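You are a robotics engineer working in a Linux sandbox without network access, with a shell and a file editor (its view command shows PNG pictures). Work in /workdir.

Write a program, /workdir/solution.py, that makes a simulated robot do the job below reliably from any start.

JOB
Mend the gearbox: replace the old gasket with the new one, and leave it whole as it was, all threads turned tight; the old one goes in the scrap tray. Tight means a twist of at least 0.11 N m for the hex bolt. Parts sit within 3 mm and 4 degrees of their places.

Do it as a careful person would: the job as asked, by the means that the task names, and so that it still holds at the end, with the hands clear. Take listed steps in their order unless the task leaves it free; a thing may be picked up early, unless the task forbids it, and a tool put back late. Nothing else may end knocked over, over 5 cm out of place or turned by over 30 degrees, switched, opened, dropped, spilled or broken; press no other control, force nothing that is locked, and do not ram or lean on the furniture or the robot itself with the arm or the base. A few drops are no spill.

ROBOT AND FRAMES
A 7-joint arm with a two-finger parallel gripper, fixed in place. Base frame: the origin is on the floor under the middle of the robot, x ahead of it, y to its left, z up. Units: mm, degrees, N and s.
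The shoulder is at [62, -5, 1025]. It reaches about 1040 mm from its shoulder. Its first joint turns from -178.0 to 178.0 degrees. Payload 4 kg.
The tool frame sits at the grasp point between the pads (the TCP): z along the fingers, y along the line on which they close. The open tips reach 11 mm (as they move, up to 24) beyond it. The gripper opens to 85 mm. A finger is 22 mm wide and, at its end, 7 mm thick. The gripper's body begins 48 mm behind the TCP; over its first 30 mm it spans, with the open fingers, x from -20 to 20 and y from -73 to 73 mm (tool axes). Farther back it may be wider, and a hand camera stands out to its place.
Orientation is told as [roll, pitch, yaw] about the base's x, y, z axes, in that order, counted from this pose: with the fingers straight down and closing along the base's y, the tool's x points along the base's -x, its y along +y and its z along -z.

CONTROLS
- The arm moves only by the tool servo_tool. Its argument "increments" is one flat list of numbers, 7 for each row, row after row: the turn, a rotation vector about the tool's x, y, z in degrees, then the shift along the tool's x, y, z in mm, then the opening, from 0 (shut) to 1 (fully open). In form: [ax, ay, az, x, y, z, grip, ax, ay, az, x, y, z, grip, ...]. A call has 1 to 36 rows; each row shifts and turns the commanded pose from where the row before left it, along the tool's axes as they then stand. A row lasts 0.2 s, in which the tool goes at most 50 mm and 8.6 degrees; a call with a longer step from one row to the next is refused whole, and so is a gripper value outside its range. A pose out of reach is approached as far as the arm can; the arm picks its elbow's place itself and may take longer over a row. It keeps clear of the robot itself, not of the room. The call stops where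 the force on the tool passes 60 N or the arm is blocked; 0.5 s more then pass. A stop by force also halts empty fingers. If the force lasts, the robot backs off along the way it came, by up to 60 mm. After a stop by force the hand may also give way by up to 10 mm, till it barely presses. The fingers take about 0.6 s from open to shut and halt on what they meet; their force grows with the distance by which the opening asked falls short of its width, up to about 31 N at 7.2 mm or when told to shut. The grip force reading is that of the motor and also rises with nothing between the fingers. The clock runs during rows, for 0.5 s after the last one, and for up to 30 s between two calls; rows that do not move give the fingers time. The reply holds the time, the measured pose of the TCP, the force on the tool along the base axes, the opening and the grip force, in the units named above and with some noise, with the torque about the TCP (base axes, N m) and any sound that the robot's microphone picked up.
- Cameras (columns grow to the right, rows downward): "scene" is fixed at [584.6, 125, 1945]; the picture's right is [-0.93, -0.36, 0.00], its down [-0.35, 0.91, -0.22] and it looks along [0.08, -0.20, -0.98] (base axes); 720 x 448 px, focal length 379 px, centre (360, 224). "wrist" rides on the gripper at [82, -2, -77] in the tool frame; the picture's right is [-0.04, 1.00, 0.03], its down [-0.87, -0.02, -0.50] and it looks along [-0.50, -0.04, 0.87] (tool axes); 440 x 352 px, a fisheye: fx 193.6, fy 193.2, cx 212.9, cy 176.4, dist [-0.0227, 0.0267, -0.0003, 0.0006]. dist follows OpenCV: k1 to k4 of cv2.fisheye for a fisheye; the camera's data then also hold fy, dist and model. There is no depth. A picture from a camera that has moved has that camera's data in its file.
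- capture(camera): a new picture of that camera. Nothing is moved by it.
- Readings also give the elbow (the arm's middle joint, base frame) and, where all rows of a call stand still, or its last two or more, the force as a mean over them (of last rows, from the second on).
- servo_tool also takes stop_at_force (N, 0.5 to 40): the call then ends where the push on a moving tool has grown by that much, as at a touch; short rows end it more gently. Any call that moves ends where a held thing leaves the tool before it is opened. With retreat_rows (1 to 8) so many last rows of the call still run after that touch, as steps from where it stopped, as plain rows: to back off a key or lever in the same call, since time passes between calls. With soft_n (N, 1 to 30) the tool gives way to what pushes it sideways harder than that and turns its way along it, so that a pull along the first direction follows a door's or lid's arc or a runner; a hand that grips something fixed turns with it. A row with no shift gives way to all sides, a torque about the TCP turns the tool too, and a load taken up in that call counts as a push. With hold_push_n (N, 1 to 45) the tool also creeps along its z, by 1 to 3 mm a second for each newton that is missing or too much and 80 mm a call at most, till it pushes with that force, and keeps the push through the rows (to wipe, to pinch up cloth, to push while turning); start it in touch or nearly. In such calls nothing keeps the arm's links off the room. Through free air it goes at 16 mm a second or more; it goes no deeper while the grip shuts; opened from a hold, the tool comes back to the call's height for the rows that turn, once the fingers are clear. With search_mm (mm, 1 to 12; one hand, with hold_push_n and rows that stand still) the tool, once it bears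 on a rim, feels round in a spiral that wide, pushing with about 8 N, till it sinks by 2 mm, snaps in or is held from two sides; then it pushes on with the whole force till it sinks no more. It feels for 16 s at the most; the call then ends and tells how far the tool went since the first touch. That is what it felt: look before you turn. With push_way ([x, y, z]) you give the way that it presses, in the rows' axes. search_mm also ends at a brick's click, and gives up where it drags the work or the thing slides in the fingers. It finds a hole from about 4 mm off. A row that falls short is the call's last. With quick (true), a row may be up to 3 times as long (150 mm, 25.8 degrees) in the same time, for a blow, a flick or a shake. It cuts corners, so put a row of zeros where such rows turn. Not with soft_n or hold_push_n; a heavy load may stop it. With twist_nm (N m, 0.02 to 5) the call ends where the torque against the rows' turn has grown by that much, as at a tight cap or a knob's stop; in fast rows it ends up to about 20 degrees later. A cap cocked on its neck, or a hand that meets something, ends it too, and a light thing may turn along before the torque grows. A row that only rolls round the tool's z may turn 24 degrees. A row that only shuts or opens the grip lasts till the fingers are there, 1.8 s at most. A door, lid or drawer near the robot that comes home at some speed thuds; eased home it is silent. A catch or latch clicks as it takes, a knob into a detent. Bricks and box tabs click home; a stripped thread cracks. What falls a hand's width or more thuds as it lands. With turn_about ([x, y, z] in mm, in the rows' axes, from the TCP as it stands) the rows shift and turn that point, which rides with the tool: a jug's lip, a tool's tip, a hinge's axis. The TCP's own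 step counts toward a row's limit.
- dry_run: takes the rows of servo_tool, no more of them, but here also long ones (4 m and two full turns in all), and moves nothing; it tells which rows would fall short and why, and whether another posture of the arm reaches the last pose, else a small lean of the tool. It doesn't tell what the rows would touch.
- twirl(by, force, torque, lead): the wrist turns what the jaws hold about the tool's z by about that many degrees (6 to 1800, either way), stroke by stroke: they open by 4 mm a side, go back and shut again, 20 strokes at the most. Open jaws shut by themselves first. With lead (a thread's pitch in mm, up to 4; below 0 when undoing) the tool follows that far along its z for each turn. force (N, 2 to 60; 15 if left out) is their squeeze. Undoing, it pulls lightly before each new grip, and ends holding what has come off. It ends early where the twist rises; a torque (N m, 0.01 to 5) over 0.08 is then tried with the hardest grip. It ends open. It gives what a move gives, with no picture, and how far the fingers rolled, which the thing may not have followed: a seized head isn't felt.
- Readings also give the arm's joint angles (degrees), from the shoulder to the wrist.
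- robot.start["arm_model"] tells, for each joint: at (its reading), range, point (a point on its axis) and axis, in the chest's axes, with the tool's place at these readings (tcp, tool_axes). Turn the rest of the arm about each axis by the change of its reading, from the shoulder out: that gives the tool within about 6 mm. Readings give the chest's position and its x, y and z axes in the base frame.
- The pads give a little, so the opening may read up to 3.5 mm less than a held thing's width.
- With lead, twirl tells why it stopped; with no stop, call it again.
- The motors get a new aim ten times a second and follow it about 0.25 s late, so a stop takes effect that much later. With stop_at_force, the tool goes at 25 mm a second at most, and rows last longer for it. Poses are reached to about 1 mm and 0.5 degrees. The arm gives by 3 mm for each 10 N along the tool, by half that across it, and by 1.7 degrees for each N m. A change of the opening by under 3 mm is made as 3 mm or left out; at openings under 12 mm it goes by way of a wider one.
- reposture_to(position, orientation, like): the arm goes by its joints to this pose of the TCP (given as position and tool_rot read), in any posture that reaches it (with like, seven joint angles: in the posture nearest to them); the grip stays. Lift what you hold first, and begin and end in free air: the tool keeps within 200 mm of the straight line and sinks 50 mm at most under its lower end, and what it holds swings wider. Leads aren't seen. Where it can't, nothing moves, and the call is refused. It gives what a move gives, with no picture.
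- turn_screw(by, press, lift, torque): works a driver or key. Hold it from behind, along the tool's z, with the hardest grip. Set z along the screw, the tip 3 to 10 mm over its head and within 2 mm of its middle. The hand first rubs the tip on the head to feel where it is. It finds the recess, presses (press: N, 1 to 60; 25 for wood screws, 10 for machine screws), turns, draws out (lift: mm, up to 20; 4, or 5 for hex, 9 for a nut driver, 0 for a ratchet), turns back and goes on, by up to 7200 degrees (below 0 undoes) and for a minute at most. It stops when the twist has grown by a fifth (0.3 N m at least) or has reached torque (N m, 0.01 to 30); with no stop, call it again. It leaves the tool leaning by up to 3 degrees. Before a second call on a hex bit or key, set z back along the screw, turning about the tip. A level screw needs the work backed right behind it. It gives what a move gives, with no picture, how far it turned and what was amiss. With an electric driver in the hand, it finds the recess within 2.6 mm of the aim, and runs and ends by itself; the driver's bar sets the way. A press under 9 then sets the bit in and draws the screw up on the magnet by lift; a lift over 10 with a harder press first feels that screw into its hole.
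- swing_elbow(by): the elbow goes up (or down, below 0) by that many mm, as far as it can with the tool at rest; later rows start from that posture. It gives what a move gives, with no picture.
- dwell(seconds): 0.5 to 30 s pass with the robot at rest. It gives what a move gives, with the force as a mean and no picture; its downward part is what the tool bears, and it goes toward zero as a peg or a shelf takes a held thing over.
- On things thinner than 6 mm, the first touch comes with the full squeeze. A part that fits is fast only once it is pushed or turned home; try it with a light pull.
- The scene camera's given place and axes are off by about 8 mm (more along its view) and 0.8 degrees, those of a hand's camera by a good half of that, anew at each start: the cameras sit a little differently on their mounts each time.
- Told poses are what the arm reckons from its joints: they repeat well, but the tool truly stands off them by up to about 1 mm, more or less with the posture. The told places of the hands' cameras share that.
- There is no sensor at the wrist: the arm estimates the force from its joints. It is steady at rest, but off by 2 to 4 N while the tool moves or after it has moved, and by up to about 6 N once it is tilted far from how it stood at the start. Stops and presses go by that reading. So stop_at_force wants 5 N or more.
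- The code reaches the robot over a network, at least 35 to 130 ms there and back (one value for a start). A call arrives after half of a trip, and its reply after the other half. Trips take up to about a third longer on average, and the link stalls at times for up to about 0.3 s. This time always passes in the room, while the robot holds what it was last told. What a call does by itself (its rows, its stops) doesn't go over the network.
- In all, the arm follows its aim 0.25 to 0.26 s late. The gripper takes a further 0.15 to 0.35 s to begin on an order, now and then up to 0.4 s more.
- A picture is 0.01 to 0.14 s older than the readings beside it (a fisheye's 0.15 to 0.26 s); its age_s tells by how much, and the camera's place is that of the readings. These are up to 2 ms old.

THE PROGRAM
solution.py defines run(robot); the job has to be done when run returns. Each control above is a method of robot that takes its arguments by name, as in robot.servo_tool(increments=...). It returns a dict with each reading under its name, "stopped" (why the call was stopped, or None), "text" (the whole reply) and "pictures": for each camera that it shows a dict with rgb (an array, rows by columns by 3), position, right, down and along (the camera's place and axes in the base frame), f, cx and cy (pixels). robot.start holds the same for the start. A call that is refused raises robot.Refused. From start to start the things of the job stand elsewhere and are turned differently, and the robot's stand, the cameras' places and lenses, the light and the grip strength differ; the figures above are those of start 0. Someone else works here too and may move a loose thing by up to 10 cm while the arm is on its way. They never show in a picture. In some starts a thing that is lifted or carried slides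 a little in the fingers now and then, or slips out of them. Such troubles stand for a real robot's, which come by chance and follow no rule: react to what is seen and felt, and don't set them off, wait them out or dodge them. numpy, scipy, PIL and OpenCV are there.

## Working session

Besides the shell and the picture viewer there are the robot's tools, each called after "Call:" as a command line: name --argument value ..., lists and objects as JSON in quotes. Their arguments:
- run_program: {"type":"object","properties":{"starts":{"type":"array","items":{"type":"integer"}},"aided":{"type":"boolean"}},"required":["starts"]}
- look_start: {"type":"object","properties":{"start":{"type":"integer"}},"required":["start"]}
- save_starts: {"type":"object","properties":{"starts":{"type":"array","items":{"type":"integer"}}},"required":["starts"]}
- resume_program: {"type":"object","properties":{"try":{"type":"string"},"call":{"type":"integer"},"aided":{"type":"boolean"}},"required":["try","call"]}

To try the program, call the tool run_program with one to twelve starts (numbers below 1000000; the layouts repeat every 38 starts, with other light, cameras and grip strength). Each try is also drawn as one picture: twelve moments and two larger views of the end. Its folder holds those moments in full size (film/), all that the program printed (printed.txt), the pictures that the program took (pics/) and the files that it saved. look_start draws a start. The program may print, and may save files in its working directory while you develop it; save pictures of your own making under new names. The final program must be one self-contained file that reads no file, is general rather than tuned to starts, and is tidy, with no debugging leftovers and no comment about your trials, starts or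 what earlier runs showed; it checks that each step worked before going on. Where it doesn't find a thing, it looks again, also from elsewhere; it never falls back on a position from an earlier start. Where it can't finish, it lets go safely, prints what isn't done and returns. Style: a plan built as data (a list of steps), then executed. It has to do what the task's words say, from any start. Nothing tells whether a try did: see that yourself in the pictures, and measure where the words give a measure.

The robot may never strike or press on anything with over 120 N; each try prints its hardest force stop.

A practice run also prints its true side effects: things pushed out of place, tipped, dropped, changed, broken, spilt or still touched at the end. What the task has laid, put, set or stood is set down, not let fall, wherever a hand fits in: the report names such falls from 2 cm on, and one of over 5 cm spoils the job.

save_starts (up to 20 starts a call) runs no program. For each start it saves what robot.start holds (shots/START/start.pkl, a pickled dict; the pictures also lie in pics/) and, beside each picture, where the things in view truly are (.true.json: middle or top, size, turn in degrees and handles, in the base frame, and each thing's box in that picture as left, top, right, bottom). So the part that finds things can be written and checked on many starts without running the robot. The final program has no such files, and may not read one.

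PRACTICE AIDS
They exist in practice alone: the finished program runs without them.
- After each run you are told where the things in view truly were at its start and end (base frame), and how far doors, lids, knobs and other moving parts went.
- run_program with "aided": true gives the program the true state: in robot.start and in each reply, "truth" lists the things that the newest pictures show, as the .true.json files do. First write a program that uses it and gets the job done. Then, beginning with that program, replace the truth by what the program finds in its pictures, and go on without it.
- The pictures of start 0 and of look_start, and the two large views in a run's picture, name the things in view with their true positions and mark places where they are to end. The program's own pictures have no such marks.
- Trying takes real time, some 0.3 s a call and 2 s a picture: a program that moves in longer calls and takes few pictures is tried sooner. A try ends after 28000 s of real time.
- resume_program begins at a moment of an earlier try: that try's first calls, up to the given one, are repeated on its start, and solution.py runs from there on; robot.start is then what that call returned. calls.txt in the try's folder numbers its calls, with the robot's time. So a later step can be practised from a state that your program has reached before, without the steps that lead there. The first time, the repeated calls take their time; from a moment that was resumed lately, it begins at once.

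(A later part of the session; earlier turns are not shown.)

```bash
cd /workdir && cat src/20_view.py src/30_shapes.py
```

```text
# ---------------------------------------------------------------- pictures

class View:
    """One picture with its camera; colours are given relative to the bench's."""

    def __init__(self, picture, hand=None, mount=np.zeros(6), white=np.ones(3)):
        left, _, right = np.linalg.svd(np.array([picture[k] for k in ("right", "down", "along")], float).T)
        self.told = Pose(np.array(picture["position"], float), left @ right)
        self.hand = hand
        self.focal = np.array([picture["f"], picture.get("fy", picture["f"])])
        self.centre = np.array([picture["cx"], picture["cy"]])
        self.fisheye = picture["dist"] if picture.get("model") == "fisheye" else None
        self.raw = np.asarray(picture["rgb"], np.float32)
        self.valid = np.ones(self.raw.shape[:2], np.float32)
        self.correct(mount, white)

    def correct(self, mount, white):
        self.camera = self.told.nudged(mount)
        self.rgb = self.raw / np.float32(white / np.mean(white))

    def stretch(self, angle):
        return np.polyval([*self.fisheye[::-1], 1.0], angle ** 2)

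    def pixels(self, points, camera=None):
        q = (camera or self.camera).inverse().of(points)
        if self.fisheye is None:
            return q[..., :2] / np.maximum(q[..., 2:], 1.0) * self.focal + self.centre
        radius = np.hypot(q[..., 0], q[..., 1]) + 1e-9
        angle = np.arctan2(radius, q[..., 2])
        return q[..., :2] * (angle * self.stretch(angle) / radius)[..., None] * self.focal + self.centre

    def rays(self, pixels):
        flat = (np.asarray(pixels, float) - self.centre) / self.focal
        radius = np.linalg.norm(flat, axis=-1, keepdims=True) + 1e-12
        angle = np.arctan(radius)
        if self.fisheye is not None:
            angles = np.linspace(0, 1.7, 1000)
            angle = np.interp(radius, angles * self.stretch(angles), angles)
        return np.concatenate([flat / radius * np.sin(angle), np.cos(angle)], -1) @ self.camera.R.T

    def on_level(self, pixels, z):
        rays = self.rays(pixels)
        return self.camera.p + rays * (z - self.camera.p[2]) / np.minimum(rays[..., 2:], -1e-3)

    def sample(self, image, points):
        """The image's values where the points show; 0 outside of it."""
        pixels = np.float32(self.pixels(points))
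        sheet = pixels.reshape(-1, pixels.shape[-2] if pixels.ndim > 1 else 1, 2)
        values = cv2.remap(np.float32(image), sheet[..., 0], sheet[..., 1], cv2.INTER_LINEAR)
        return values.reshape(pixels.shape[:-1] + image.shape[2:])

    def hide(self, corners):
        """Mark what a convex body with these corners covers as not seen."""
        outline = cv2.convexHull(np.int32(np.round(np.clip(self.pixels(corners), -2000, 2000))).reshape(-1, 2))
        cv2.fillConvexPoly(self.valid, outline, 0.0)

    def hide_gripper(self, opening):
        rows, columns = np.indices(self.valid.shape)
        self.valid[np.hypot(columns - self.centre[0], rows - self.centre[1]) > 1.1 * self.focal[0]] = 0
        half, tip = opening / 2, tip_reach(opening)
        for side in (-1, 1):
            for depth, inner, outer, back, front in ((12, half - 0.7, half + 9, tip - 38, tip + 1),
                                                     (14, half, half + 19, tip - 60, tip - 22),
                                                     (20, half, half + 36, -45, tip - 38),
                                                     (22, 0, 70, -65, -44)):
                self.hide(self.hand.of([[x, side * y, z] for x in (-depth, 0, depth)
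                                        for y in np.linspace(inner, outer, 3) for z in (back, front)]))

    def ratio(self, a, b):
        """Log ratio of two colour channels."""
        return np.log((self.rgb[..., a] + 6) / (self.rgb[..., b] + 6))


def ramp(values, low, high):
    return np.float32(np.clip((values - low) / (high - low), 0, 1))


def green(view):
    return (view.rgb[..., 1] - view.rgb[..., 0] - np.maximum(view.rgb[..., 2] - view.rgb[..., 1] - 10, 0)) / 60


def blue(view):
    return (view.rgb[..., 2] - np.maximum(view.rgb[..., 0], view.rgb[..., 1])) / 30


def red(view):
    return np.minimum(view.ratio(0, 1), 2 * (view.ratio(0, 1) - view.ratio(1, 2)))


def rusty(view):
    return 2 * np.clip(view.ratio(0, 2), -0.1, 0.5) - 3 * np.maximum(view.ratio(0, 1) - 0.45, 0)


def brassy(view):
    return ramp(view.ratio(1, 2), 0.25, 0.8) * (1 - ramp(view.ratio(0, 1), 0.6, 0.9))


def dark(view):
    return -np.sqrt(view.rgb.mean(-1) / 25)


class Sheet:
    """A level square grid of points, onto which pictures are spread."""

    def __init__(self, middle, half, cell):
        steps = np.arange(-int(half / cell), int(half / cell) + 1) * cell
        self.points = np.asarray(middle, float) + np.stack([*np.meshgrid(steps, steps), np.zeros((len(steps),) * 2)], -1)
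        self.cell = cell

    def spread(self, views, feature):
        """The feature's mean over the views that see each point, and the number of those views."""
        seen = np.array([view.sample(view.valid, self.points) for view in views])
        values = np.array([view.sample(feature(view), self.points) for view in views])
        return np.float32((values * seen).sum(0) / np.maximum(seen.sum(0), 0.5)), seen.sum(0)

    def patches(self, mask, bridge=0.0):
        """The points of each connected patch of the mask, largest first; gaps up to bridge mm are closed."""
        size = 2 * int(bridge / self.cell / 2) + 1
        closed = cv2.morphologyEx(np.uint8(mask), cv2.MORPH_CLOSE, np.ones((size, size), np.uint8))
        labels, _ = ndimage.label(closed)
        found = [self.points[box][labels[box] == n + 1] for n, box in enumerate(ndimage.find_objects(labels))]
        return sorted(found, key=len, reverse=True)


def search_outline(views, feature, outline, sheet, yaws=(0.0,)):
    """The pose on the sheet where a flat body's edges show best, and how well they do, from 0 to 1."""
    falls, count = 0.0, 0.0
    for view in views:
        image = cv2.GaussianBlur(view.sample(feature(view), sheet.points), (0, 0), 1.5 / sheet.cell)
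        seen = cv2.erode(view.sample(view.valid, sheet.points), np.ones((5, 5)))
        fall = -np.array(np.gradient(image, sheet.cell)[::-1])
        falls, count = falls + seen * fall / (np.linalg.norm(fall, axis=0) + 0.05), count + seen
    falls = np.float32(falls / np.maximum(count, 1.0))
    points, normals = outline
    half = int(apart(points, np.zeros(3)).max() / sheet.cell) + 1
    best = None, -1.0
    for yaw in yaws:
        spin = turn(UP * yaw).T
        columns, rows = np.int32(np.round(points @ spin / sheet.cell))[:, :2].T + half
        score = 0.0
        for fall, part in zip(falls, (normals @ spin).T):
            template = np.zeros((2 * half + 1,) * 2, np.float32)
            np.add.at(template, (rows, columns), part / len(points))
            score = score + cv2.filter2D(fall, -1, template, borderType=cv2.BORDER_CONSTANT)
        if score.max() > best[1]:
            best = Pose.level(sheet.points.reshape(-1, 3)[score.argmax()], yaw), score.max()
    return best


def rectangle(points):
    """Pose (x along the long side) and size of the smallest rectangle round level points."""
    middle, size, angle = cv2.minAreaRect(np.float32(points[:, :2]))
    return Pose.level([*middle, points[0, 2]], angle + 90 * (size[0] < size[1])), np.sort(size)[::-1]


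def find_edges(view, image, points, normals, search, least):
    """Where the image falls off most, within search mm along each outward normal.

    Returns which points were in sight, which of them have an edge, and its pixel.
    """
    offsets = np.linspace(-1, 1, 31) * (search + 1.0)
    spacing = offsets[1] - offsets[0]
    lines = points[:, None] + normals[:, None] * offsets[:, None]
    in_sight = view.sample(view.valid, lines).min(1) > 0.9
    fall = -ndimage.gaussian_filter1d(view.sample(image, lines), 0.5 / spacing, axis=1, order=1, mode="nearest") / spacing
    peak = (fall * np.exp(-0.5 * (offsets / search) ** 2))[:, 2:-2].argmax(1) + 2
    near = np.abs(offsets - offsets[peak, None]) < 1.3
    height = np.where(near, fall, 0).max(1)
    weight = np.where(near, np.maximum(fall - 0.5 * height[:, None], 0), 0) + 1e-9
    edges = points + normals * ((weight @ offsets) / weight.sum(1))[:, None]
    return in_sight, in_sight & (height > least), view.pixels(edges)


def fit_outline(views, feature, outline, pose, free=(0, 1, 5), searches=(4, 2, 1.5), least=0.05, firm=1e-3):
    """Fit a body's edges (points and level outward normals) to the pictures, moving it along its free axes.

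    Returns the pose and the share of the visible edge that was found in its place.
    """
    images, share = [feature(view) for view in views], 0.0
    for search in searches:
        matches, visible = match_outline(views, images, outline, pose, search, least)
        if sum(len(match[1]) for match in matches) < 12:
            return pose, 0.0
        fit = least_squares(lambda values: np.r_[edge_misses(matches, pose.freed(free, values)), firm * values],
                            np.zeros(len(free)), loss="cauchy", f_scale=search / 3, max_nfev=30)
        pose = pose.freed(free, fit.x)
        share = np.sum(np.abs(edge_misses(matches, pose)) < 1.0) / visible
    return pose, share


def match_outline(views, images, outline, pose, search, least):
    points, normals = outline
    matches, visible = [], 0
    for view, image in zip(views, images):
        in_sight, found, pixels = find_edges(view, image, pose.of(points), normals @ pose.R.T, search, least)
        along = unit(view.pixels(pose.of(points + 0.1 * np.cross(UP, normals))) - view.pixels(pose.of(points)))
        matches.append((view, points[found], pixels[found], along[found][:, ::-1] * [1, -1]))
        visible += in_sight.sum()
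    return matches, visible


def edge_misses(matches, pose, grow=1.0, mount=None):
    """Distances in pixels from the body's edges to those found."""
    return np.concatenate([
        ((view.pixels(pose.of(points * grow), None if mount is None else view.told.nudged(mount)) - pixels) * across).sum(1)
        for view, points, pixels, across in matches])


# ---------------------------------------------------------------- the parts' shapes
# Gearbox, cover and gaskets share one frame: on the gasket's upper face, x toward the small end, the tab toward -y.
# A bolt's frame is at its tip, z toward the head. All lengths are multiplied by the size that is measured.

BOLT_HOLES = np.array([[-56.76, 41.16, 0], [58.1, -36.22, 0], [58.1, 36.22, 0], [-56.76, -41.16, 0]])  # crosswise
PIN_HOLES = np.array([[-19.63, 47.27, 0], [75.13, 0, 0]])
BAND_WIDTH, TAB_WIDTH, GASKET_THICKNESS = 7.9, 22.8, 1.5
HOUSING_HEIGHT, PLATE_TOP, PLATE_HALVES = 53.5, -48.0, (98.7, 70.1)
COVER_HEIGHT, BOSS, BOSS_WIDTH, SEAL_RADIUS = 21.5, np.array([1.2, 0, 40.3]), 40.0, 8.3
BOLT_LENGTH, HEAD_WIDTH, TIGHT_TIP, THREAD_DEPTH, PITCH = 42.0, 13.0, -9.6, 7.0, 1.25


def gasket_distance(points):
    """Signed distance to the gasket's edge: an egg-shaped band with a tab and six eyes."""
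    x, y = points[..., 0], points[..., 1]
    big, small, slope = -24.53, 38.73, 0.1766
    core = np.clip(x - np.abs(y) * slope / np.sqrt(1 - slope ** 2), big, small)
    egg = np.hypot(x - core, y) - 48.68 + slope * (core - big)
    across, along = np.abs(x + 9.68) - 4.5, np.abs(y + 51.45) - 14.55
    tab = np.hypot(np.maximum(across, 0), np.maximum(along, 0)) + np.minimum(np.maximum(across, along), 0) - 6.9
    to_hole = apart(points[..., None, :], np.r_[BOLT_HOLES, PIN_HOLES]).min(-1)
    band = np.maximum(np.minimum(egg, tab), -egg - BAND_WIDTH)
    return np.maximum(np.minimum(band, to_hole - 9.2), 4.1 - to_hole)


def gasket_outline(size):
    points = Sheet(np.zeros(3), 95, 1.5).points.reshape(-1, 3)
    points = points[np.abs(gasket_distance(points)) < 0.5]
    normals = unit(np.stack([gasket_distance(points + e) - gasket_distance(points - e) for e in 0.05 * np.eye(3)], -1))
    return size * (points - normals * gasket_distance(points)[:, None]), normals


def circle(middle, radius):
    normals = heading(np.linspace(0, 360, int(4 * radius), endpoint=False))
    return middle + radius * normals, normals


def joined(outlines, size):
    points, normals = zip(*outlines)
    return size * np.concatenate(points), np.concatenate(normals)


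def cover_outline(size):
    """The dark spots of the cover: its shaft seal and its empty bolt holes."""
    return joined([circle(BOSS, SEAL_RADIUS)] + [circle(hole + UP * COVER_HEIGHT, 3.8) for hole in BOLT_HOLES], size)


def plate_outline(size):
    sides = []
    for quarter in range(4):
        normal, out, half = heading(90 * quarter), PLATE_HALVES[quarter % 2], PLATE_HALVES[1 - quarter % 2] - 15
        points = at_height(BOSS, PLATE_TOP) + normal * out + np.outer(np.linspace(-half, half, 40), np.cross(UP, normal))
        sides.append((points, np.tile(normal, (40, 1))))
    return joined(sides, size)


def bolt_core(size):
    """The middles of balls of 3 mm radius that fill a bolt."""
    shank = np.outer(np.linspace(2.5, 39, 14), UP)
    head = [UP * z + radius * heading(np.arange(0, 360, 45)) for z, radius in ((33.5, 4.7), (39.3, 4.2))]
    return size * np.concatenate([shank, *head])


def fit_bolt(views, size, pose, free, firm=1e-3):
    """Fit a bolt's silhouette to the brass in the pictures; returns the pose and the share of it that is brass."""
    core, free, windows = bolt_core(size), list(free), []
    for view in views:
        near = np.zeros(view.valid.shape, np.uint8)
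        width = int(2 * 14 * view.focal[0] / np.linalg.norm(pose.of(core[-1]) - view.camera.p))
        cv2.polylines(near, [np.int32(np.clip(view.pixels(pose.of(core)), -2000, 2000))], False, 1, width)
        rows, columns = np.nonzero(near * view.valid * (view.raw.min(-1) < 215))
        windows.append((view.camera.p, view.rays(np.c_[columns, rows]), brassy(view)[rows, columns]))
    brass = np.concatenate([window[2] for window in windows])

    def silhouette(values, blur):
        shares = []
        for eye, rays, _ in windows:
            balls = pose.freed(free, values).of(core) - eye
            gap = np.sqrt(np.maximum((balls ** 2).sum(1) - (rays @ balls.T) ** 2, 0)).min(1) - 3 * size
            shares.append(0.5 - 0.5 * np.tanh(gap / blur))
        return np.concatenate(shares)

    values = np.zeros(len(free))
    for blur in (3.0, 1.0):
        values = least_squares(lambda v: np.r_[silhouette(v, blur) - brass, firm * v], values, max_nfev=20).x
    inside = silhouette(values, 1.0) > 0.7
    return pose.freed(free, values), brass[inside].sum() / max(inside.sum(), 20)
```

```bash
cd /workdir && cat src/40_parts.py src/50_job.py
```

```text
# ---------------------------------------------------------------- the loose parts

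LEVEL, ANY_WAY = (0, 1, 5), range(6)


@dataclass(frozen=True)
class Grip:
    """Where the pads take a part, how far the tips reach past that point, and the hand's yaw in the part's frame."""
    point: np.ndarray
    depth: float
    yaw: float
    opening: float
    width: float
    play: float


class Part:
    """Something that is carried; pose is where it was last seen."""
    least_share = 0.5

    def __init__(self, name, size, pose):
        self.name, self.size, self.pose = name, size, pose

    def sighted(self, views, guesses, free, firm=0.05):
        """Fit the part to the pictures from each guess and keep the best, if that is good enough."""
        fits = []
        for guess in guesses:
            fits.append(self.fit(views, guess, free, firm))
            if fits[-1][1] > 0.8:
                break
        pose, share = max(fits, key=lambda fit: fit[1], default=(None, 0.0))
        if share > self.least_share:
            self.pose = pose
        return share > self.least_share


class Gasket(Part):
    def __init__(self, name, size, pose, colour):
        super().__init__(name, size, pose)
        self.colour, self.outline = colour, gasket_outline(size)

    def fit(self, views, pose, free, firm):
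        return fit_outline(views, self.colour, self.outline, pose, free, (6, 3, 2, 1.5), firm=firm)

    def guesses(self, views, middle, half, floors):
        found = [search_outline(views, self.colour, self.outline, Sheet(at_height(middle, z + GASKET_THICKNESS), half, 2.5),
                                range(0, 360, 4)) for z in floors]
        return [pose for pose, _ in sorted(found, key=lambda hit: -hit[1])]

    def grips(self, by_tab):
        tab = [Grip(self.size * np.array([-9.7, -62.0, 0]), 5.5, yaw, 36, TAB_WIDTH * self.size, 3.5) for yaw in (90, -90)]
        band = [Grip(self.size * np.array([x, side * (41.05 - 0.1794 * x), 0]), 4.5, yaw - side * 10.2, 18,
                     BAND_WIDTH * self.size, 2.5)
                for x, side in ((15, 1), (18, -1), (28, 1), (3, 1), (30, -1)) for yaw in (0, 180)]
        return tab if by_tab else band + tab


class Cover(Part):
    least_share = 0.55

    def fit(self, views, pose, free, firm):
        return fit_outline(views, dark, cover_outline(self.size), pose, free, (4, 3, 2, 1.5), firm=firm)

    def guesses(self, views, middle, half, floors):
        points, normals = cover_outline(self.size)
        found = []
        for z in floors:
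            sheet = Sheet(at_height(middle, z + BOSS[2] * self.size), half, 1.5)
            seal, _ = search_outline(views, dark, circle(np.zeros(3), SEAL_RADIUS * self.size), sheet)
            poses = [Pose.level(seal.p, yaw).freed((0, 1, 2), -BOSS * self.size) for yaw in range(0, 360, 2)]
            inside, outside = (np.array([pose.of(points + side * normals) for pose in poses]) for side in (-2, 2))
            falls = sum(np.tanh(view.sample(dark(view), inside) - view.sample(dark(view), outside)).mean(1) for view in views)
            found += [poses[falls.argmax()], poses[falls.argmax() - len(poses) // 2]]
        return found

    def grips(self):
        return [Grip(self.size * BOSS - 6 * UP, 8, yaw, 68, BOSS_WIDTH * self.size, 4) for yaw in (90, 0, 180, -90)]


class Bolt(Part):
    least_share = 0.45

    def fit(self, views, pose, free, firm):
        return fit_bolt(views, self.size, pose, [axis for axis in free if axis != 5], firm)

    def guesses(self, views, middle, half, floors):
        return []

    def grips(self):
        return [Grip(UP * (BOLT_LENGTH * self.size - 3), 3.5, 0, 25, HEAD_WIDTH * self.size + 1, 3)]


# ---------------------------------------------------------------- seeing, picking and placing

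SIGHT = unit([-0.31, -0.035, 0.95])  # in the tool's axes: the middle of what the hand camera sees past the fingers
REST_HEIGHT, TRAY_FLOOR, TRAY_RIM = 16.0, 4.0, 30.0


class Worker:
    def __init__(self, robot):
        self.arm = Arm(robot)
        self.camera_place = self.arm.pose.inverse().of(robot.start["pictures"]["wrist"]["position"])
        self.mount, self.white = np.zeros(6), np.ones(3)
        self.bench = None
        self.held = self.grip = self.in_hand = None

    def picture(self):
        picture = self.arm.robot.capture(camera="wrist")["pictures"]["wrist"]
        view = View(picture, self.arm.pose, self.mount, self.white)
        view.hide_gripper(self.arm.width)
        return view

    def aloft(self, pose):
        """The pose, raised so that the hand and its load clear everything on the bench."""
        raised = pose.shifted(UP * max(self.bench + (175 if self.held else 145) - pose.p[2], 0))
        return self.arm.leaned(raised, raised.p, spare=8)

    def travel(self, goal, opening=None):
        arm = self.arm
        near = apart(arm.aim.p, goal.p) < 15 and arm.aim.shifted(goal.p - arm.aim.p).gap(goal) < 15
        way = [] if near else [self.aloft(arm.aim), self.aloft(goal)]
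        stopped = arm.hover(*way, goal, opening=opening)
        if stopped:
            raise Unfinished(stopped)

    def look(self, target, yaw=0.0, pitch=0.0, distance=200.0):
        """A picture of a point; a pitch below 0 looks more steeply down on it."""
        hand = hand_down(target, self.arm.easy_yaw(target) + yaw)
        hand = hand.turned(hand.R[:, 1] * pitch)
        hand = self.arm.leaned(hand.freed((0, 1, 2), -self.camera_place - SIGHT * distance), target)
        self.travel(self.aloft(hand), FULL_OPENING)
        return self.picture()

    def overview(self, sides):
        views = []
        for side in sides:
            hand = hand_down(self.arm.shoulder + [500, side, 65], 180).turned([0, -25, 0])
            if self.bench is not None:
                self.arm.go(self.aloft(self.arm.aim))
            self.arm.hover(hand, opening=FULL_OPENING)
            views.append(self.picture())
        return views

    def ever_wider(self, point):
        """Pictures with the area that they cover: round a point, then of the whole bench."""
        yield [self.look(point, yaw, -10, 260) for yaw in (-50, 50)], point, 230
        for side in sorted((-280, 0, 280), key=lambda y: abs(y - point[1])):
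            yield self.overview((side - 60, side + 60)), self.arm.shoulder + [640, side, 0], 320

    def find(self, part, floors):
        for views, middle, half in self.ever_wider(at_height(part.pose.p, self.bench + 20)):
            if part.sighted(views, part.guesses(views, middle, half, floors), ANY_WAY, 0.3):
                views = [self.look(part.pose.p, yaw) for yaw in (70, -70)]
                if part.sighted(views, [part.pose], ANY_WAY):
                    return
        raise Unfinished(f"{part.name} is nowhere to be seen")

    def hand_for(self, part, grip, target):
        """The hand's pose in the part's frame, leaning as little as reach at both ends allows; None if there is none."""
        arm = self.arm
        upright = hand_down(grip.point + UP * (tip_reach(grip.width) - grip.depth), grip.yaw)
        outward = part.pose.R.T @ np.cross(unit(at_height(part.pose.of(grip.point) - arm.shoulder, 0)), UP)
        for angle in np.arange(0.0, 36.0):
            axes = [upright.R[:, 1], -upright.R[:, 1]] + [outward] * int(isinstance(part, Gasket) and angle < 15)
            for axis in axes:
                hand = upright.turned(axis * angle, grip.point).shifted(UP * 0.08 * angle)
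                if all(arm.reaches(end @ hand) for end in (part.pose, target)):
                    return hand
        return None

    def pick(self, part, grips, target, floors):
        """Take the part and lift it clear, in a grip that can also set it at the target."""
        arm = self.arm
        for grip in grips:
            for _ in range(3):
                hand, expected = self.hand_for(part, grip, target), part.pose
                if hand is None:
                    break
                self.travel((expected @ hand).shifted(UP * 32), grip.opening)
                if part.sighted([self.picture()], [expected], LEVEL) and part.pose.gap(expected) < 5:
                    break
                self.find(part, floors)
            if hand is not None and self.grasp(part, grip, hand):
                return
        raise Unfinished(f"{part.name} could not be gripped")

    def grasp(self, part, grip, hand):
        arm, goal = self.arm, part.pose @ hand
        arm.go(goal.shifted(UP * (grip.depth + 10)), step=8)
        if arm.lower(goal, force=6, leeway=1.5, beyond=0) < 2.0 and abs(arm.jaws(0) - grip.width) < grip.play:
            self.held, self.grip, self.in_hand = part, grip, arm.pose.inverse() @ part.pose
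            arm.go(goal.shifted(UP * 32), step=4)
            self.check_hold()
            return True
        arm.jaws(grip.opening)
        arm.go(goal.shifted(UP * 32), step=8)
        return False

    def check_hold(self):
        part = self.held
        part.pose = self.arm.pose @ self.in_hand
        if self.arm.width < 2:
            self.held = None
            raise Unfinished(f"{part.name} slipped out of the fingers")

    def measure_hold(self):
        """See how the held part sits in the fingers, between which it may have slid or swung."""
        self.check_hold()
        part, hand = self.held, self.arm.pose
        if isinstance(part, Bolt):
            self.picture()
            return
        pads = hand.of([0, 0, 18])
        guesses = [part.pose.turned(hand.R[:, 1] * swung, pads).shifted(hand.R @ [across, 0, along])
                   for swung in (0, -8, 8, -16, 16) for along in (0, 6) for across in (0, -6, 6)]
        if not part.sighted([self.picture()], guesses, ANY_WAY, 0.2):
            raise Unfinished(f"{part.name} is not seen in the fingers")
        self.in_hand = hand.inverse() @ part.pose

    def place(self, target, clearance, fitted):
        """Set the held part down and let go; a fitted one goes onto pins or into a hole."""
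        arm = self.arm
        self.travel(self.aloft(target @ self.in_hand.inverse()))
        self.measure_hold()
        self.travel(target.shifted(UP * clearance) @ self.in_hand.inverse())
        self.measure_hold()
        goal = target @ self.in_hand.inverse()
        arm.go(goal.shifted(UP * (clearance - 3)), step=3)
        left = arm.lower(goal, force=6, leeway=4, beyond=6)
        if fitted and left > fitted:
            left = arm.feel_in(goal, push=7)
        if left > (fitted or 12):
            arm.go(arm.aim.shifted(UP * clearance), step=4)
            raise Unfinished(f"{self.held.name} stopped {left:.0f} mm above its place")
        self.release(target)

    def release(self, place):
        self.held.pose, self.held = place, None
        self.arm.jaws(self.grip.opening)
        self.arm.hover(self.arm.aim.shifted(UP * 30), step=8)


# ---------------------------------------------------------------- the steps of the job

class Job(Worker):
    def __init__(self, robot):
        super().__init__(robot)
        self.size, self.seat, self.tray = 1.0, None, None
        self.new_gasket = self.old_gasket = self.cover = None
        self.bolts, self.overviews = [], []

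    def raise_arm(self):
        self.arm.reposture(hand_down(self.arm.shoulder + [390, 0, 75], 180), [0, 15, 0, 80, 0, 85, 0])

    def survey(self):
        """The bench's height and colour, and roughly where the new gasket, the gearbox and the tray are."""
        self.overviews = views = self.overview((-120, 120, 300, -300) if self.overviews else (-120, 120))
        middle = self.arm.shoulder + [660, 0, 0]

        def likeness(z):
            sheets = [view.sample(view.raw, Sheet(at_height(middle, z), 250, 4).points) for view in views[:2]]
            first, second = (np.tanh((cv2.GaussianBlur(s, (0, 0), 1) - cv2.GaussianBlur(s, (0, 0), 4)) / 3) for s in sheets)
            return np.mean(first * second)

        self.bench = max(middle[2] - np.arange(100.0, 400.0, 3.0), key=likeness)
        middle = at_height(middle, self.bench)
        self.white = np.median(views[0].sample(views[0].raw, Sheet(middle, 220, 4).points), axis=(0, 1))
        for view in views:
            view.correct(self.mount, self.white)
        gasket = self.new_gasket = Gasket("the new gasket", self.size, None, green)
        if not gasket.sighted(views, gasket.guesses(views, middle, 600, [self.bench + REST_HEIGHT]), (0, 1, 2, 5)):
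            raise Unfinished("the new gasket is not seen")
        points, normals = plate_outline(self.size)
        plate, score = search_outline(views, blue, (points * [1, 1, 0], normals), Sheet(middle + 4 * UP, 450, 3),
                                      np.arange(-90, 90, 3) - 90)
        if score < 0.2:
            raise Unfinished("the gearbox is not seen")
        self.seat = plate.shifted(-UP * PLATE_TOP)
        self.tray = self.tray_in(views, middle, 600)
        if self.tray is None:
            raise Unfinished("the scrap tray is not seen")

    def tray_in(self, views, middle, half):
        sheet = Sheet(at_height(middle, self.bench + TRAY_RIM), half, 2.5)
        for patch in sheet.patches(sheet.spread(views, red)[0] > 0.3, bridge=10)[:4]:
            pose, (length, width) = rectangle(patch)
            if 140 < width <= length < 300 and len(patch) * sheet.cell ** 2 > 0.7 * length * width:
                return pose
        return None

    def calibrate(self):
        """Fit the camera's mount and the parts' size to pictures of the new gasket from several sides."""
        gasket, views, matches = self.new_gasket, [], []
        for yaw, pitch, distance in ((-100, 0, 205), (0, 30, 230), (0, 0, 240), (100, 0, 205)):
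            view, expected = self.look(gasket.pose.p, yaw, pitch, distance), gasket.pose
            guesses = gasket.guesses([view], expected.p, 130, [self.bench + REST_HEIGHT])
            if not gasket.sighted([view], guesses, (0, 1, 2, 5)) or apart(gasket.pose.p, expected.p) > 35:
                self.survey()
                raise Unfinished("the new gasket is no longer where it was")
            views.append(view)
            matches += match_outline([view], [green(view)], gasket.outline, gasket.pose, 1.5, 0.05)[0]
        views += self.overviews
        pose, size, mount = gasket.pose, gasket.size, self.mount
        for search in (5, 3, 2, 2):
            fit = least_squares(
                lambda x: np.r_[edge_misses(matches, pose.freed((0, 1, 2, 5), x[:4]), 1 + x[4] / 100, x[5:]),
                                x[5:8] / 10, x[8:]],
                np.r_[np.zeros(5), mount], loss="soft_l1", f_scale=0.3).x
            pose, size, mount = pose.freed((0, 1, 2, 5), fit[:4]), size * (1 + fit[4] / 100), fit[5:]
            for view in views:
                view.correct(mount, self.white)
            matches = match_outline(views, [green(view) for view in views], gasket_outline(size), pose, search, 0.05)[0]
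        shares = [np.sum(np.abs(edge_misses([match], pose)) < 0.7) / len(gasket.outline[0]) for match in matches]
        if min(shares[:4]) < 0.6 or max(shares[4:]) < 0.5:
            self.survey()
            raise Unfinished("the pictures of the new gasket do not agree")
        self.size, self.mount, self.new_gasket = size, mount, Gasket(gasket.name, size, pose, green)

    def measure_gearbox(self):
        """The gasket's seat: its place from the cover's shaft seal, its yaw from the base plate and the tab."""
        size = self.size
        views = [self.look(self.seat.of(UP * COVER_HEIGHT), yaw, pitch, 170)
                 for yaw, pitch in ((90, 5), (0, 25), (0, -5), (-90, 5))]
        ring = circle(np.zeros(3), SEAL_RADIUS * size)
        seal, _ = search_outline(views, dark, ring, Sheet(self.seat.of(BOSS * size), 45, 1.5))
        seal, seal_share = fit_outline(views, dark, ring, seal, (0, 1, 2), (6, 4, 2, 1.5))
        seat = Pose(seal.p, self.seat.R).freed((0, 1, 2), -BOSS * size)
        plate, plate_share = fit_outline(views, blue, plate_outline(size), seat, LEVEL, (8, 4, 2))
        if seal_share < 0.7 or plate_share < 0.25 or apart(plate.p, seat.p) > 5:
            self.survey()
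            raise Unfinished("the gearbox is not seen clearly")
        ways = [Pose.level(seal.p, plate.yaw + half).freed((0, 1, 2), -BOSS * size) for half in (0, 180)]
        self.seat = max(ways, key=lambda way: self.tab_colour(views, rusty, way))
        self.bench = self.seat.p[2] - HOUSING_HEIGHT * size
        self.cover = Cover("the cover", size, self.seat)
        self.old_gasket = Gasket("the old gasket", size, self.seat, rusty)
        self.bolts = [Bolt(f"bolt {n + 1}", size, self.hole(n)) for n in range(len(BOLT_HOLES))]

    def tab_colour(self, views, colour, seat):
        """The colour's measure where a gasket's tab sticks out, in the picture that shows it best."""
        points = seat.of(self.size * Sheet([-9.7, -65, 0], 4, 1).points)
        return max(np.mean(view.sample(colour(view) * view.valid, points)) for view in views)

    def hole(self, n, raised=0.0):
        """A bolt's pose in its hole, when it is this far from tight."""
        tip = self.seat.of(self.size * (BOLT_HOLES[n] + UP * TIGHT_TIP)) + UP * raised
        return Pose.level(tip, self.arm.easy_yaw(self.seat.p))

    def parking(self, part):
        """The nearest free place on the bench behind the gearbox; the best one is kept for the cover."""
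        outward = unit(at_height(self.seat.p - self.arm.shoulder, 0))
        middle = at_height(self.seat.p + 150 * outward, self.bench)
        view, sheet = self.look(middle, 0, -20, 300), Sheet(middle, 330, 3)
        rgb = np.log(cv2.GaussianBlur(view.sample(view.rgb, sheet.points), (0, 0), 1) + 6)
        free = (np.ptp(rgb, axis=-1) < 0.28) & (rgb.mean(-1) > np.log(0.4 * self.white.mean()))
        free &= (view.sample(view.valid, sheet.points) > 0.9) & ((sheet.points - self.seat.p) @ outward > -40)
        free &= (np.abs(self.seat.inverse().of(sheet.points)[..., :2]) > self.size * np.array(PLATE_HALVES)).any(-1)
        for bolt in self.bolts:
            free &= apart(sheet.points, bolt.pose.p) > 12

        def nearest(room):
            places = sheet.points[ndimage.distance_transform_edt(np.pad(free, 1))[1:-1, 1:-1] * sheet.cell > room]
            if not len(places):
                raise Unfinished(f"there is no room for {part.name} on the bench")
            return places[apart(places, self.arm.shoulder).argmin()]

        place = nearest(92)
        if part is self.cover:
            return Pose.level(place, self.seat.yaw)
        free &= apart(sheet.points, place) > 70
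        return Pose.level(nearest(45), self.hole(0).yaw)

    def floors(self):
        return [self.bench + REST_HEIGHT, self.bench, self.seat.p[2]]

    def to_head(self, n, raised, yaw):
        """Bring the open fingers round a bolt's head."""
        top = self.hole(n, raised).of(UP * BOLT_LENGTH * self.size)
        goal = hand_down(top + UP * (tip_reach(HEAD_WIDTH) - 6), self.arm.easy_yaw(top) + yaw)
        self.travel(goal.shifted(UP * 18), 25)
        if self.arm.lower(goal, force=7, leeway=1.5, beyond=0) > 2.5:
            raise Unfinished(f"the fingers do not get round the head of bolt {n + 1}")

    def undo_bolt(self, n):
        arm = self.arm
        self.to_head(n, 0.0, -STROKE / 2)
        for _ in range(6):
            if arm.spin(-1, 25):
                break
        if not any("come off" in arm.twirl(by=-900, force=30, lead=-PITCH) for _ in range(3)):
            raise Unfinished(f"bolt {n + 1} does not come off its thread")
        loose = self.bolts[n].pose = self.hole(n, THREAD_DEPTH)
        arm.go(arm.aim.shifted(UP * 2), hand_down(arm.aim.p + UP * 2, loose.yaw), hand_down(arm.aim.p, loose.yaw), opening=0)
        arm.jaws(25)
        arm.go(arm.aim.shifted(UP * 15))

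    def park_bolt(self, n):
        bolt = self.bolts[n]
        place = self.parking(bolt)
        self.pick(bolt, bolt.grips(), place, self.floors())
        self.place(place, 12, 0)
        if not bolt.sighted([self.picture()], [place], LEVEL):
            raise Unfinished(f"{bolt.name} does not stand where it was set")

    def park_cover(self):
        place = self.parking(self.cover)
        self.pick(self.cover, self.cover.grips(), place, self.floors())
        self.place(place, 12, 0)
        if not self.cover.sighted([self.picture()], [place], LEVEL):
            raise Unfinished("the cover does not lie where it was set")

    def scrap_old_gasket(self):
        gasket = self.old_gasket
        for views, middle, half in self.ever_wider(self.tray.p):
            tray = self.tray_in(views, middle, half)
            if tray is not None:
                break
        else:
            raise Unfinished("the scrap tray is not seen")
        self.tray = tray
        place = Pose.level(at_height(tray.p, self.bench + TRAY_FLOOR + GASKET_THICKNESS),
                           self.seat.yaw + wrap(tray.yaw - self.seat.yaw, 180)).freed((0, 1), (-5.5, 9))
        self.pick(gasket, gasket.grips(True), place, self.floors())
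        self.place(place, 35, 0)
        if not gasket.sighted([self.look(place.p)], [place], LEVEL):
            raise Unfinished("the old gasket is not seen in the tray")

    def lay_new_gasket(self):
        gasket = self.new_gasket
        self.pick(gasket, gasket.grips(gasket.pose.p[2] > self.bench + 35), self.seat, self.floors())
        self.place(self.seat, 18, 5.5)
        views = [self.look(self.seat.p, yaw, 0, 180) for yaw in (50, -50)]
        if not gasket.sighted(views, [self.seat], ANY_WAY) or gasket.pose.gap(self.seat) > 3:
            raise Unfinished("the new gasket does not lie on its seat")

    def refit_cover(self):
        self.pick(self.cover, self.cover.grips(), self.seat, self.floors())
        self.place(self.seat, 18, 3)
        views = [self.look(self.seat.of(UP * COVER_HEIGHT), yaw, 0, 170) for yaw in (70, -70)]
        if not self.cover.sighted(views, [self.seat], ANY_WAY) or self.cover.pose.gap(self.seat) > 3:
            raise Unfinished("the cover does not lie on its seat")

    def insert_bolt(self, n):
        bolt, place = self.bolts[n], self.hole(n, THREAD_DEPTH)
        self.pick(bolt, bolt.grips(), place, self.floors())
        self.place(place, 32, 4)

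    def screw_in_bolt(self, n):
        self.to_head(n, THREAD_DEPTH, STROKE / 2)
        for _ in range(6):
            if self.arm.spin(1, 25):
                break
        self.arm.jaws(25)
        self.arm.go(self.arm.aim.shifted(UP * 18))

    def tighten_bolt(self, n):
        arm, bolt = self.arm, self.bolts[n]
        self.to_head(n, 0.5, 0)
        tight = any("rose to the torque" in arm.twirl(by=720, force=30, torque=TORQUE, lead=PITCH) for _ in range(2))
        arm.go(arm.aim.shifted(UP * 18), opening=25)
        if not tight:
            raise Unfinished(f"{bolt.name} does not come tight")

    def inspect(self):
        views = [self.look(self.seat.of(UP * COVER_HEIGHT), yaw, pitch, 170) for yaw, pitch in ((90, 5), (0, 25), (-90, 5))]
        for n, bolt in enumerate(self.bolts):
            bolt.sighted(views, [self.hole(n)], (0, 1, 2))

    def stand_clear(self):
        self.travel(hand_down(self.arm.shoulder + [390, 0, 75], 180), FULL_OPENING)


TORQUE = 0.16
BOLTS = range(len(BOLT_HOLES))
PLAN = [
    ("raise the arm", Job.raise_arm),
    ("find the things on the bench", Job.survey),
    ("calibrate the hand camera", Job.calibrate),
    ("measure the gearbox", Job.measure_gearbox),
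    *[step for n in BOLTS for step in ((f"undo bolt {n + 1}", Job.undo_bolt, n),
                                       (f"stand bolt {n + 1} on the bench", Job.park_bolt, n))],
    ("take the cover off", Job.park_cover),
    ("put the old gasket in the scrap tray", Job.scrap_old_gasket),
    ("lay the new gasket on the housing", Job.lay_new_gasket),
    ("put the cover back", Job.refit_cover),
    *[(f"set bolt {n + 1} in its hole", Job.insert_bolt, n) for n in BOLTS],
    *[(f"screw bolt {n + 1} in", Job.screw_in_bolt, n) for n in BOLTS],
    *[(f"tighten bolt {n + 1}", Job.tighten_bolt, n) for n in BOLTS],
    ("inspect the work", Job.inspect),
    ("take the hand away", Job.stand_clear),
]
ATTEMPTS = 3


def run(robot):
    job = Job(robot)
    for number, (title, action, *arguments) in enumerate(PLAN):
        for _ in range(ATTEMPTS):
            try:
                action(job, *arguments)
                break
            except (Unfinished, robot.Refused) as trouble:
                print(f"Trouble with the step '{title}': {trouble}")
                if job.held:
                    return
        else:
            print("Not done: " + "; ".join(step[0] for step in PLAN[number:]))
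            return
    print("The gearbox is mended.")
```

```bash
cd /workdir && cat dev/mk.sh dev/logger.py dev/trace.py dev/env.py; cat tmp/t2.py; ls dev tmp runs | head -150
```

```text
#!/bin/bash
# mk.sh [experiment.py]: build solution.py with the logger
cd /workdir; cat src/*.py "$@" dev/logger.py > solution.py; python3 -c "import solution"


# ---- development wrapper
import pickle as _pk, time as _tm
class _Log:
    def __init__(s,robot):
        s._r=robot; s.start=dict(robot.start); s.Refused=robot.Refused; s.f=open('log.pkl','wb'); s.truth={}; s.n=0
        if 'arm_model' not in s.start:
            s.start.update(robot.dwell(seconds=0.5)); s.start['pictures']=robot.capture(camera='wrist')['pictures']; s.n=2
            s.start['arm_model']=dict(point=[[62,-5,0],[62,-5,0],[0,0,0],[62,-5,420.9],[0,0,0],[62,-5,735.3]],tcp=[62,-5,735.3+309.5])
        _pk.dump(('start',{},s.start),s.f); s._t(s.start)
    def _t(s,r):
        d={}
        for t in r.get('truth',[]): d.setdefault(t['name'],[]).append(t)
        s.truth.update(d)
    def __getattr__(s,name):
        fn=getattr(s._r,name)
        def call(**kw):
            r=fn(**kw); s.n+=1; _pk.dump((name,kw,r),s.f); s.f.flush(); s._t(r); return r
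        return call
    def mark(s,tag): _pk.dump(('mark',{},tag),s.f)
    def note(s,**kw): _pk.dump(('note',kw,{}),s.f); s.f.flush()
def _P(p): return None if p is None else (p.p.tolist(),p.R.tolist())
def _state(j):
    return dict(mount=list(map(float,j.mount)),white=list(map(float,j.white)),bench=None if j.bench is None else float(j.bench),size=float(j.size),seat=_P(j.seat),tray=_P(j.tray),
                parts=[_P(p.pose) if p else None for p in (j.new_gasket,j.old_gasket,j.cover,*j.bolts)],opening=float(j.arm.opening))
_run=run
_RESUME=globals().get('_RESUME')
def run(robot):
    global PLAN
    L=_Log(robot)
    def step(i,title,fn):
        def f(job,*a):
            if _RESUME and job.seat is None:
                S=_RESUME[1]; Q=lambda p:Pose(np.array(p[0]),np.array(p[1])); P=[Q(p) for p in S['parts']]
                job.mount,job.white,job.bench,job.size,job.seat,job.tray=np.array(S['mount']),np.array(S['white']),S['bench'],S['size'],Q(S['seat']),Q(S['tray'])
                job.new_gasket=Gasket('the new gasket',job.size,P[0],green); job.old_gasket=Gasket('the old gasket',job.size,P[1],rusty); job.cover=Cover('the cover',job.size,P[2])
                job.bolts=[Bolt(f'bolt {n+1}',job.size,p) for n,p in enumerate(P[3:])]; job.arm.opening=S['opening']
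                if '_hook' in globals(): _hook(job,L)
            L.note(kind='step',i=i,title=title,state=_state(job),n=L.n+(_RESUME[3] if _RESUME else 0)); L.mark(title)
            try: return fn(job,*a)
            except Exception as e: L.note(kind='trouble',text=repr(e)); raise
        return f
    PLAN=[(t,step(i,t,fn),*a) for i,(t,fn,*a) in enumerate(PLAN)]
    if _RESUME: PLAN=PLAN[_RESUME[0]:_RESUME[2]]
    if '_ONLY' in globals(): PLAN=[PLAN[i] for i in _ONLY]
    for cls in (Gasket,Cover,Bolt):
        def wrapfit(old):
            def fit(self,views,pose,free,*a,**k):
                q,sh=old(self,views,pose,free,*a,**k); L.note(kind='fit',name=self.name,size=float(self.size),guess=_P(pose),pose=_P(q),share=float(sh),views=len(views),free=len(list(free))); return q,sh
            return fit
        cls.fit=wrapfit(cls.fit)
    for nm in ('lower','feel_in'):
        def wrapl(old,nm):
            def f(self,*a,**k):
                r=old(self,*a,**k); L.note(kind=nm,left=float(r)); return r
            return f
        setattr(Arm,nm,wrapl(getattr(Arm,nm),nm))
    _run(L)
"""trace.py RUN [step substring] [-q]: compact trace; -q only notes"""
exec(open('/workdir/dev/env.py').read())
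Q=lambda p:Pose(np.array(p[0]),np.array(p[1]))
def true_pose(tr,name,near,s):
    key={'the new gasket':'new gasket','the old gasket':'old gasket','the cover':'side cover'}.get(name,'hex bolt')
    T=tget(tr or [],key)
    if not T: return None,None
    t=min(T,key=lambda t:apart(t['centre'],near))
    return t,{'side cover':np.array([5.75,3.2,19.9])*s,'hex bolt':UP*21*s}.get(key,np.array([5.5,-8.3,-.75])*s)
def trace(run,sel='',quiet=False):
    on=False;n=0;tr=None;last=None
    for name,kw,r in read(run):
        if name in('mark','start'): continue
        if name=='note':
            if kw['kind']=='step':
                on=any(x in kw['title'] for x in sel.split('|'))
                if on: print('##',kw['i'],kw['title'],'@',kw['n'])
            elif not on: pass
            elif kw['kind']=='fit':
                q=Q(kw['pose']); t,c=true_pose(tr,kw['name'],q.p,kw['size'])
                print('    fit',kw['name'],'v%d f%d sh %.2f moved %.1f tilt %.1f'%(kw['views'],kw['free'],kw['share'],q.gap(Q(kw['guess'])),q.tilt),*(('err',np.round(q.of(c)-t['centre'],1),'%.1f'%wrap(q.yaw-t['yaw'],60 if 'bolt' in kw['name'] else 360),'ttilt',t['tilt']) if t else (np.round(q.p),)))
            else: print('    ',*[round(v,1) if isinstance(v,float) else v for v in kw.values()])
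            continue
        n+=1
        if name=='capture':
            tr=r.get('truth')
            if on and not quiet:
                T=[t for t in tr or [] if t['name'] in('hex bolt','side cover','new gasket','old gasket')]
                T=sorted(T,key=lambda t:np.linalg.norm(np.array(t['centre'])-last['position']))[:2]
                print(n,'cap',*[(t['name'][:5],[int(v) for v in t['centre']],int(t['yaw']),t['tilt']) for t in T])
        else:
            last=r
            if on and not quiet: print(n,name[:5],r['t'],r['position'],np.round(r['tool_rot']).astype(int),'F',np.round(r['contact_force']).astype(int),'w',r['width'],(r['stopped'] or '')[:60],r.get('fingers rolled',''),r.get('sound',''))
if __name__=='__main__':
    a=[x for x in sys.argv[1:] if x!='-q']; trace(a[0],a[1] if len(a)>1 else '','-q' in sys.argv)
import sys,time,glob; sys.path.insert(0,'/workdir/dev')
from logs import *
for f in sorted(glob.glob('/workdir/src/*.py')): exec(open(f).read())
np.set_printoptions(precision=2,suppress=True,linewidth=170)
def handof(rd): return Pose(np.array(rd['position']),Rotation.from_euler('xyz',rd['tool_rot'],degrees=True).as_matrix()@FINGERS_DOWN)
def mk(pic,rd,**k):
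    v=View(pic,handof(rd),**k); v.hide_gripper(rd['width']); return v
def draw(v,pts,sc=2,img=None):
    im=np.uint8(np.clip(v.rgb if img is None else np.dstack([img]*3),0,255)*(0.6+0.4*v.valid[...,None])); im=cv2.resize(im,None,fx=sc,fy=sc,interpolation=cv2.INTER_CUBIC)
    for p in (v.pixels(pts)+.5)*sc-.5:
        if 0<=p[0]<im.shape[1]-1 and 0<=p[1]<im.shape[0]-1: im[int(round(p[1])),int(round(p[0]))]=(255,0,255)
    return im
def tget(tr,n): return [t for t in tr if t['name']==n]
exec(open('/workdir/dev/env.py').read())
class R: pass
for st in range(1,7):
    L=read(f'012_start{st}'); S=shots(f'012_start{st}'); r=R(); r.start=L[0][2]; j=Job(r); it=iter(S)
    def nxt(*a,**k):
        tag,p,rd,tr,n=next(it); return mk(p,rd,mount=j.mount,white=j.white)
    j.overview=lambda sides:[nxt() for _ in sides]; j.look=nxt
    T=lambda n:tget(S[7][3]+S[0][3]+S[1][3],n)[0]
    t0=time.time(); j.survey(); t1=time.time(); c=T('side cover'); s=c['size'][0]/155.8
    F=Pose.level([*c['centre'][:2],c['foot_top_z'][0]],c['yaw']).nudged([-5.75*s,-3.2*s,0,0,0,0])
    print(st,'seat0',j.seat.p-F.p,round(j.seat.yaw-F.yaw,1),'tray',j.tray.p[:2]-T('scrap')['top'][:2],round(wrap(j.tray.yaw-T('scrap')['yaw'],180),1),end=' ')
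    j.calibrate(); t2=time.time(); j.measure_gearbox(); print('seat',j.seat.p-F.p,round(j.seat.yaw-F.yaw,1),'s %.3f %.3f'%(j.size,s),np.array([t1-t0,t2-t1,time.time()-t2]))
dev:
base.py
cam.py
env.py
ex1.py
ex10.py
ex11.py
ex12.py
ex13.py
ex14.py
ex15.py
ex2.py
ex3.py
ex4.py
ex5.py
ex6.py
ex7.py
ex8.py
ex9.py
logger.py
logs.py
mk.sh
sheet.py
trace.py

runs:
002_start1
004_start0
006_start0
007_start0
008_start0
009_start0
010_start0
011_start0
012_start1
012_start2
012_start3
012_start4
012_start5
012_start6
013_start0
014_start0
015_start0
016_start0
017_start0
018_start0
019_start10
019_start12
019_start20
019_start21
019_start24
019_start7
019_start8
019_start9
020_start9
021_start9
022_start9
023_start9
024_start9
025_start9

tmp:
a.png
b.png
cal.pkl
cal0.pkl
col.py
fitb.py
fitg.py
m.py
reach.py
sheet0.png
sheet1.png
sheet2.png
sheet3.png
survey.py
survey.txt
t1.py
t2.py
```

```bash
cd /workdir && cat dev/logs.py; echo ------; cat dev/ex15.py; echo -----; cat dev/ex14.py; ls runs/025_start9 runs/019_start9; cat runs/025_start9/printed.txt | head -60
```

```text
import pickle,sys,cv2,numpy as np,glob
def read(run):
    out=[]
    with open(f'{run}/log.pkl' if '/' in run else f'/workdir/runs/{run}/log.pkl','rb') as f:
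        while True:
            try: out.append(pickle.load(f))
            except Exception: break
    return out
def shots(run):
    """list of (tag, picture, reading, truth, call no)"""
    out=[];tag='';last=None;n=0
    for name,kw,r in read(run):
        if name=='mark': tag=r; continue
        if name=='note': continue
        if name!='start': n+=1
        if 'position' in r: last=r
        if name=='capture': out.append((tag,list(r['pictures'].values())[0],last,r.get('truth'),n))
    return out
def grid(ims,cols,out,sc=1,labels=None):
    ims=[cv2.resize(np.ascontiguousarray(i if i.ndim==3 else np.dstack([i]*3)),None,fx=sc,fy=sc,interpolation=cv2.INTER_CUBIC if sc>=1 else cv2.INTER_AREA) for i in ims]
    if labels:
        for i,l in zip(ims,labels): cv2.putText(i,str(l),(3,14),0,0.5,(255,255,0),1)
    h=max(i.shape[0] for i in ims);w=max(i.shape[1] for i in ims)
    ims=[cv2.copyMakeBorder(i,0,h-i.shape[0],0,w-i.shape[1],0) for i in ims]
    while len(ims)%cols: ims.append(ims[0]*0)
    cv2.imwrite(out,np.vstack([np.hstack(ims[i:i+cols]) for i in range(0,len(ims),cols)])[...,::-1])
------
def run(robot):
    arm=Arm(robot); arm.opening=0; h=arm.pose
    def say(tag):
        robot.capture(camera='wrist'); r=arm.reading; print(tag,r['position'],r['contact_force'],r['ft_torque'][2],*[(robot.truth[n][0]['centre'],robot.truth[n][0]['yaw'],robot.truth[n][0]['tilt']) for n in('side cover','old gasket')],r.get('sound',''),(r['stopped'] or '')[:50])
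    def test(tag):
        say(' '+tag); arm.go(h); arm.hover(h.shifted(UP*5),step=4); say(tag); arm.go(h,step=2)
    arm.go(h.shifted(-UP*7),step=2); test('press7')
    arm.go(h.shifted(-UP*13),step=2); test('press13')
    arm.go(h.turned(UP*6),turn_step=1); test('twist')
    arm.go(h.turned(-UP*6),turn_step=1); test('twist-')
    for d in ([0,7,-4],[0,-7,-4],[9,0,-4]):
        arm.go(h.shifted([0,0,-4]),h.shifted(d),step=2); test('shear %s'%d)
-----
def run(robot):
    arm=Arm(robot); arm.opening=0
    def cap(tag): robot.mark(tag); return robot.capture(camera='wrist')
    def T(n): return robot.truth[n][0]
    def gpose(n):
        t=T(n); return Pose.level(t['centre'],t['yaw']).nudged([-5.5,8.3,0.75,0,0,0])
    def say(tag):
        cap(tag); r=arm.reading; c=T('new gasket'); print(tag,r['position'],'w',r['width'],(r['stopped'] or '')[:40],'| g',c['centre'],c['yaw'],c['tilt'],c['foot_top_z'])
    H=lambda x,y,z,yaw=185:hand_down([x,y,z],yaw)
    arm.go(H(770,-60,950),H(770,-60,865)); arm.go(H(770,-60,835),step=2,stop_at_force=8); arm.jaws(68); arm.hover(H(770,-60,920)); cap('parked')
    arm.hover(H(568.8,-33.2,920),opening=36); cap('old'); seat=gpose('old gasket'); print(T('old gasket')['centre'])
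    arm.go(H(568.8,-33.2,868),step=15); arm.jaws(0); arm.go(H(568.8,-33.2,882),step=3); arm.hover(H(568.8,-33.2,930)); cap('oldheld')
    arm.hover(H(720,110,930),H(720,110,835)); arm.go(H(720,110,810),step=2,stop_at_force=6); arm.jaws(36); arm.hover(H(720,110,900)); cap('oldbench')
    arm.hover(H(540,280,950)); cap('new'); g=gpose('new gasket')
    q=g.of([12,38.5,0]); h=hand_down(q+UP*20,g.yaw-10.3)
    arm.hover(h.shifted(UP*30),opening=18); arm.go(h,step=2,stop_at_force=6); arm.jaws(0); say('grip')
    arm.hover(h.shifted(UP*90)); say('held'); inh=arm.pose.inverse()@gpose('new gasket')
    arm.go((seat@inh.inverse()).shifted(UP*50))
    for dx,dy,dyaw in ((0,0,0),(1.5,0,0),(0,-2.5,0),(-2.5,0,0),(3,2,0),(0,0,1.5),(0,0,-3),(0,0,0)):
        t=seat.shifted([dx,dy,0]).turned(UP*dyaw)@inh.inverse()
        arm.hover(t.shifted(UP*16)); say('above')
        arm.go(t.shifted(-UP*1),step=1.5,stop_at_force=6); say('  down %s'%((dx,dy,dyaw),))
    arm.jaws(16); say('open'); arm.hover(t.shifted(UP*40)); say('left')
    arm.hover(H(568.8,-33.2,920),opening=36); say('check')
runs/019_start9:
calls.txt
film
film.png
log.pkl
pics
printed.txt
solution.py

runs/025_start9:
calls.txt
film
film.png
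log.pkl
pics
printed.txt
solution.py
 press7 [559.9, -128.3, 910.8] [-3.8, 1.4, 14.2] -0.08 ([563.0, -135.0, 884.0], -91.0, 0) ([552.0, -134.0, 863.0], -91.0, 0)  
press7 [560.0, -128.4, 914.7] [0.3, 0.8, -3.0] -0.08 ([563.0, -135.0, 888.0], -91.0, 0) ([551.0, -134.0, 867.0], -91.0, 0)  
 press13 [560.0, -128.3, 910.7] [-6.4, 2.9, 21.7] 0.11 ([563.0, -135.0, 884.0], -91.0, 0) ([552.0, -134.0, 863.0], -91.0, 0)  
press13 [560.0, -128.4, 910.4] [-4.4, 1.7, 9.4] 0.27 ([563.0, -135.0, 884.0], -91.0, 0) ([552.0, -134.0, 863.0], -91.0, 0)  
 twist [559.8, -128.4, 909.7] [-3.6, 1.7, 9.1] -0.21 ([563.0, -135.0, 884.0], -91.0, 0) ([551.0, -134.0, 863.0], -91.0, 0)  
twist [559.9, -129.6, 909.8] [-2.0, -1.7, -0.2] 0.65 ([563.0, -135.0, 884.0], -91.0, 0) ([551.0, -134.0, 863.0], -91.0, 0)  
 twist- [560.1, -127.0, 910.1] [0.5, -2.2, -0.6] 0.6 ([563.0, -135.0, 884.0], -91.0, 0) ([551.0, -134.0, 863.0], -91.0, 0)  
twist- [559.8, -126.4, 913.8] [-1.1, -0.6, -4.5] -0.26 ([563.0, -135.0, 888.0], -91.0, 0) ([551.0, -135.0, 867.0], -91.0, 0)  
 shear [0, 7, -4] [559.7, -126.8, 910.3] [-2.9, -5.4, 0.8] -0.32 ([563.0, -135.0, 884.0], -91.0, 0) ([551.0, -135.0, 863.0], -91.0, 0)  
shear [0, 7, -4] [559.3, -128.3, 915.9] [-3.0, 0.5, -4.4] -0.27 ([563.0, -136.0, 889.0], -90.0, 3) ([551.0, -135.0, 868.0], -90.0, 3)  
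 shear [0, -7, -4] [559.8, -127.4, 910.4] [-7.0, 11.6, 1.0] -0.37 ([563.0, -135.0, 884.0], -91.0, 0) ([551.0, -135.0, 863.0], -91.0, 0)  
shear [0, -7, -4] [559.7, -128.7, 916.9] [-3.0, 2.1, -3.9] -0.27 ([563.0, -136.0, 890.0], -91.0, 3) ([551.0, -135.0, 869.0], -91.0, 3)  
 shear [9, 0, -4] [560.7, -127.2, 910.9] [-20.5, 4.7, 7.2] -0.09 ([564.0, -135.0, 885.0], -91.0, 1) ([552.0, -135.0, 864.0], -91.0, 1)  
shear [9, 0, -4] [559.7, -128.0, 915.9] [-2.5, 1.4, -4.0] -0.1 ([563.0, -136.0, 889.0], -91.0, 2) ([551.0, -135.0, 868.0], -91.0, 2)  
```

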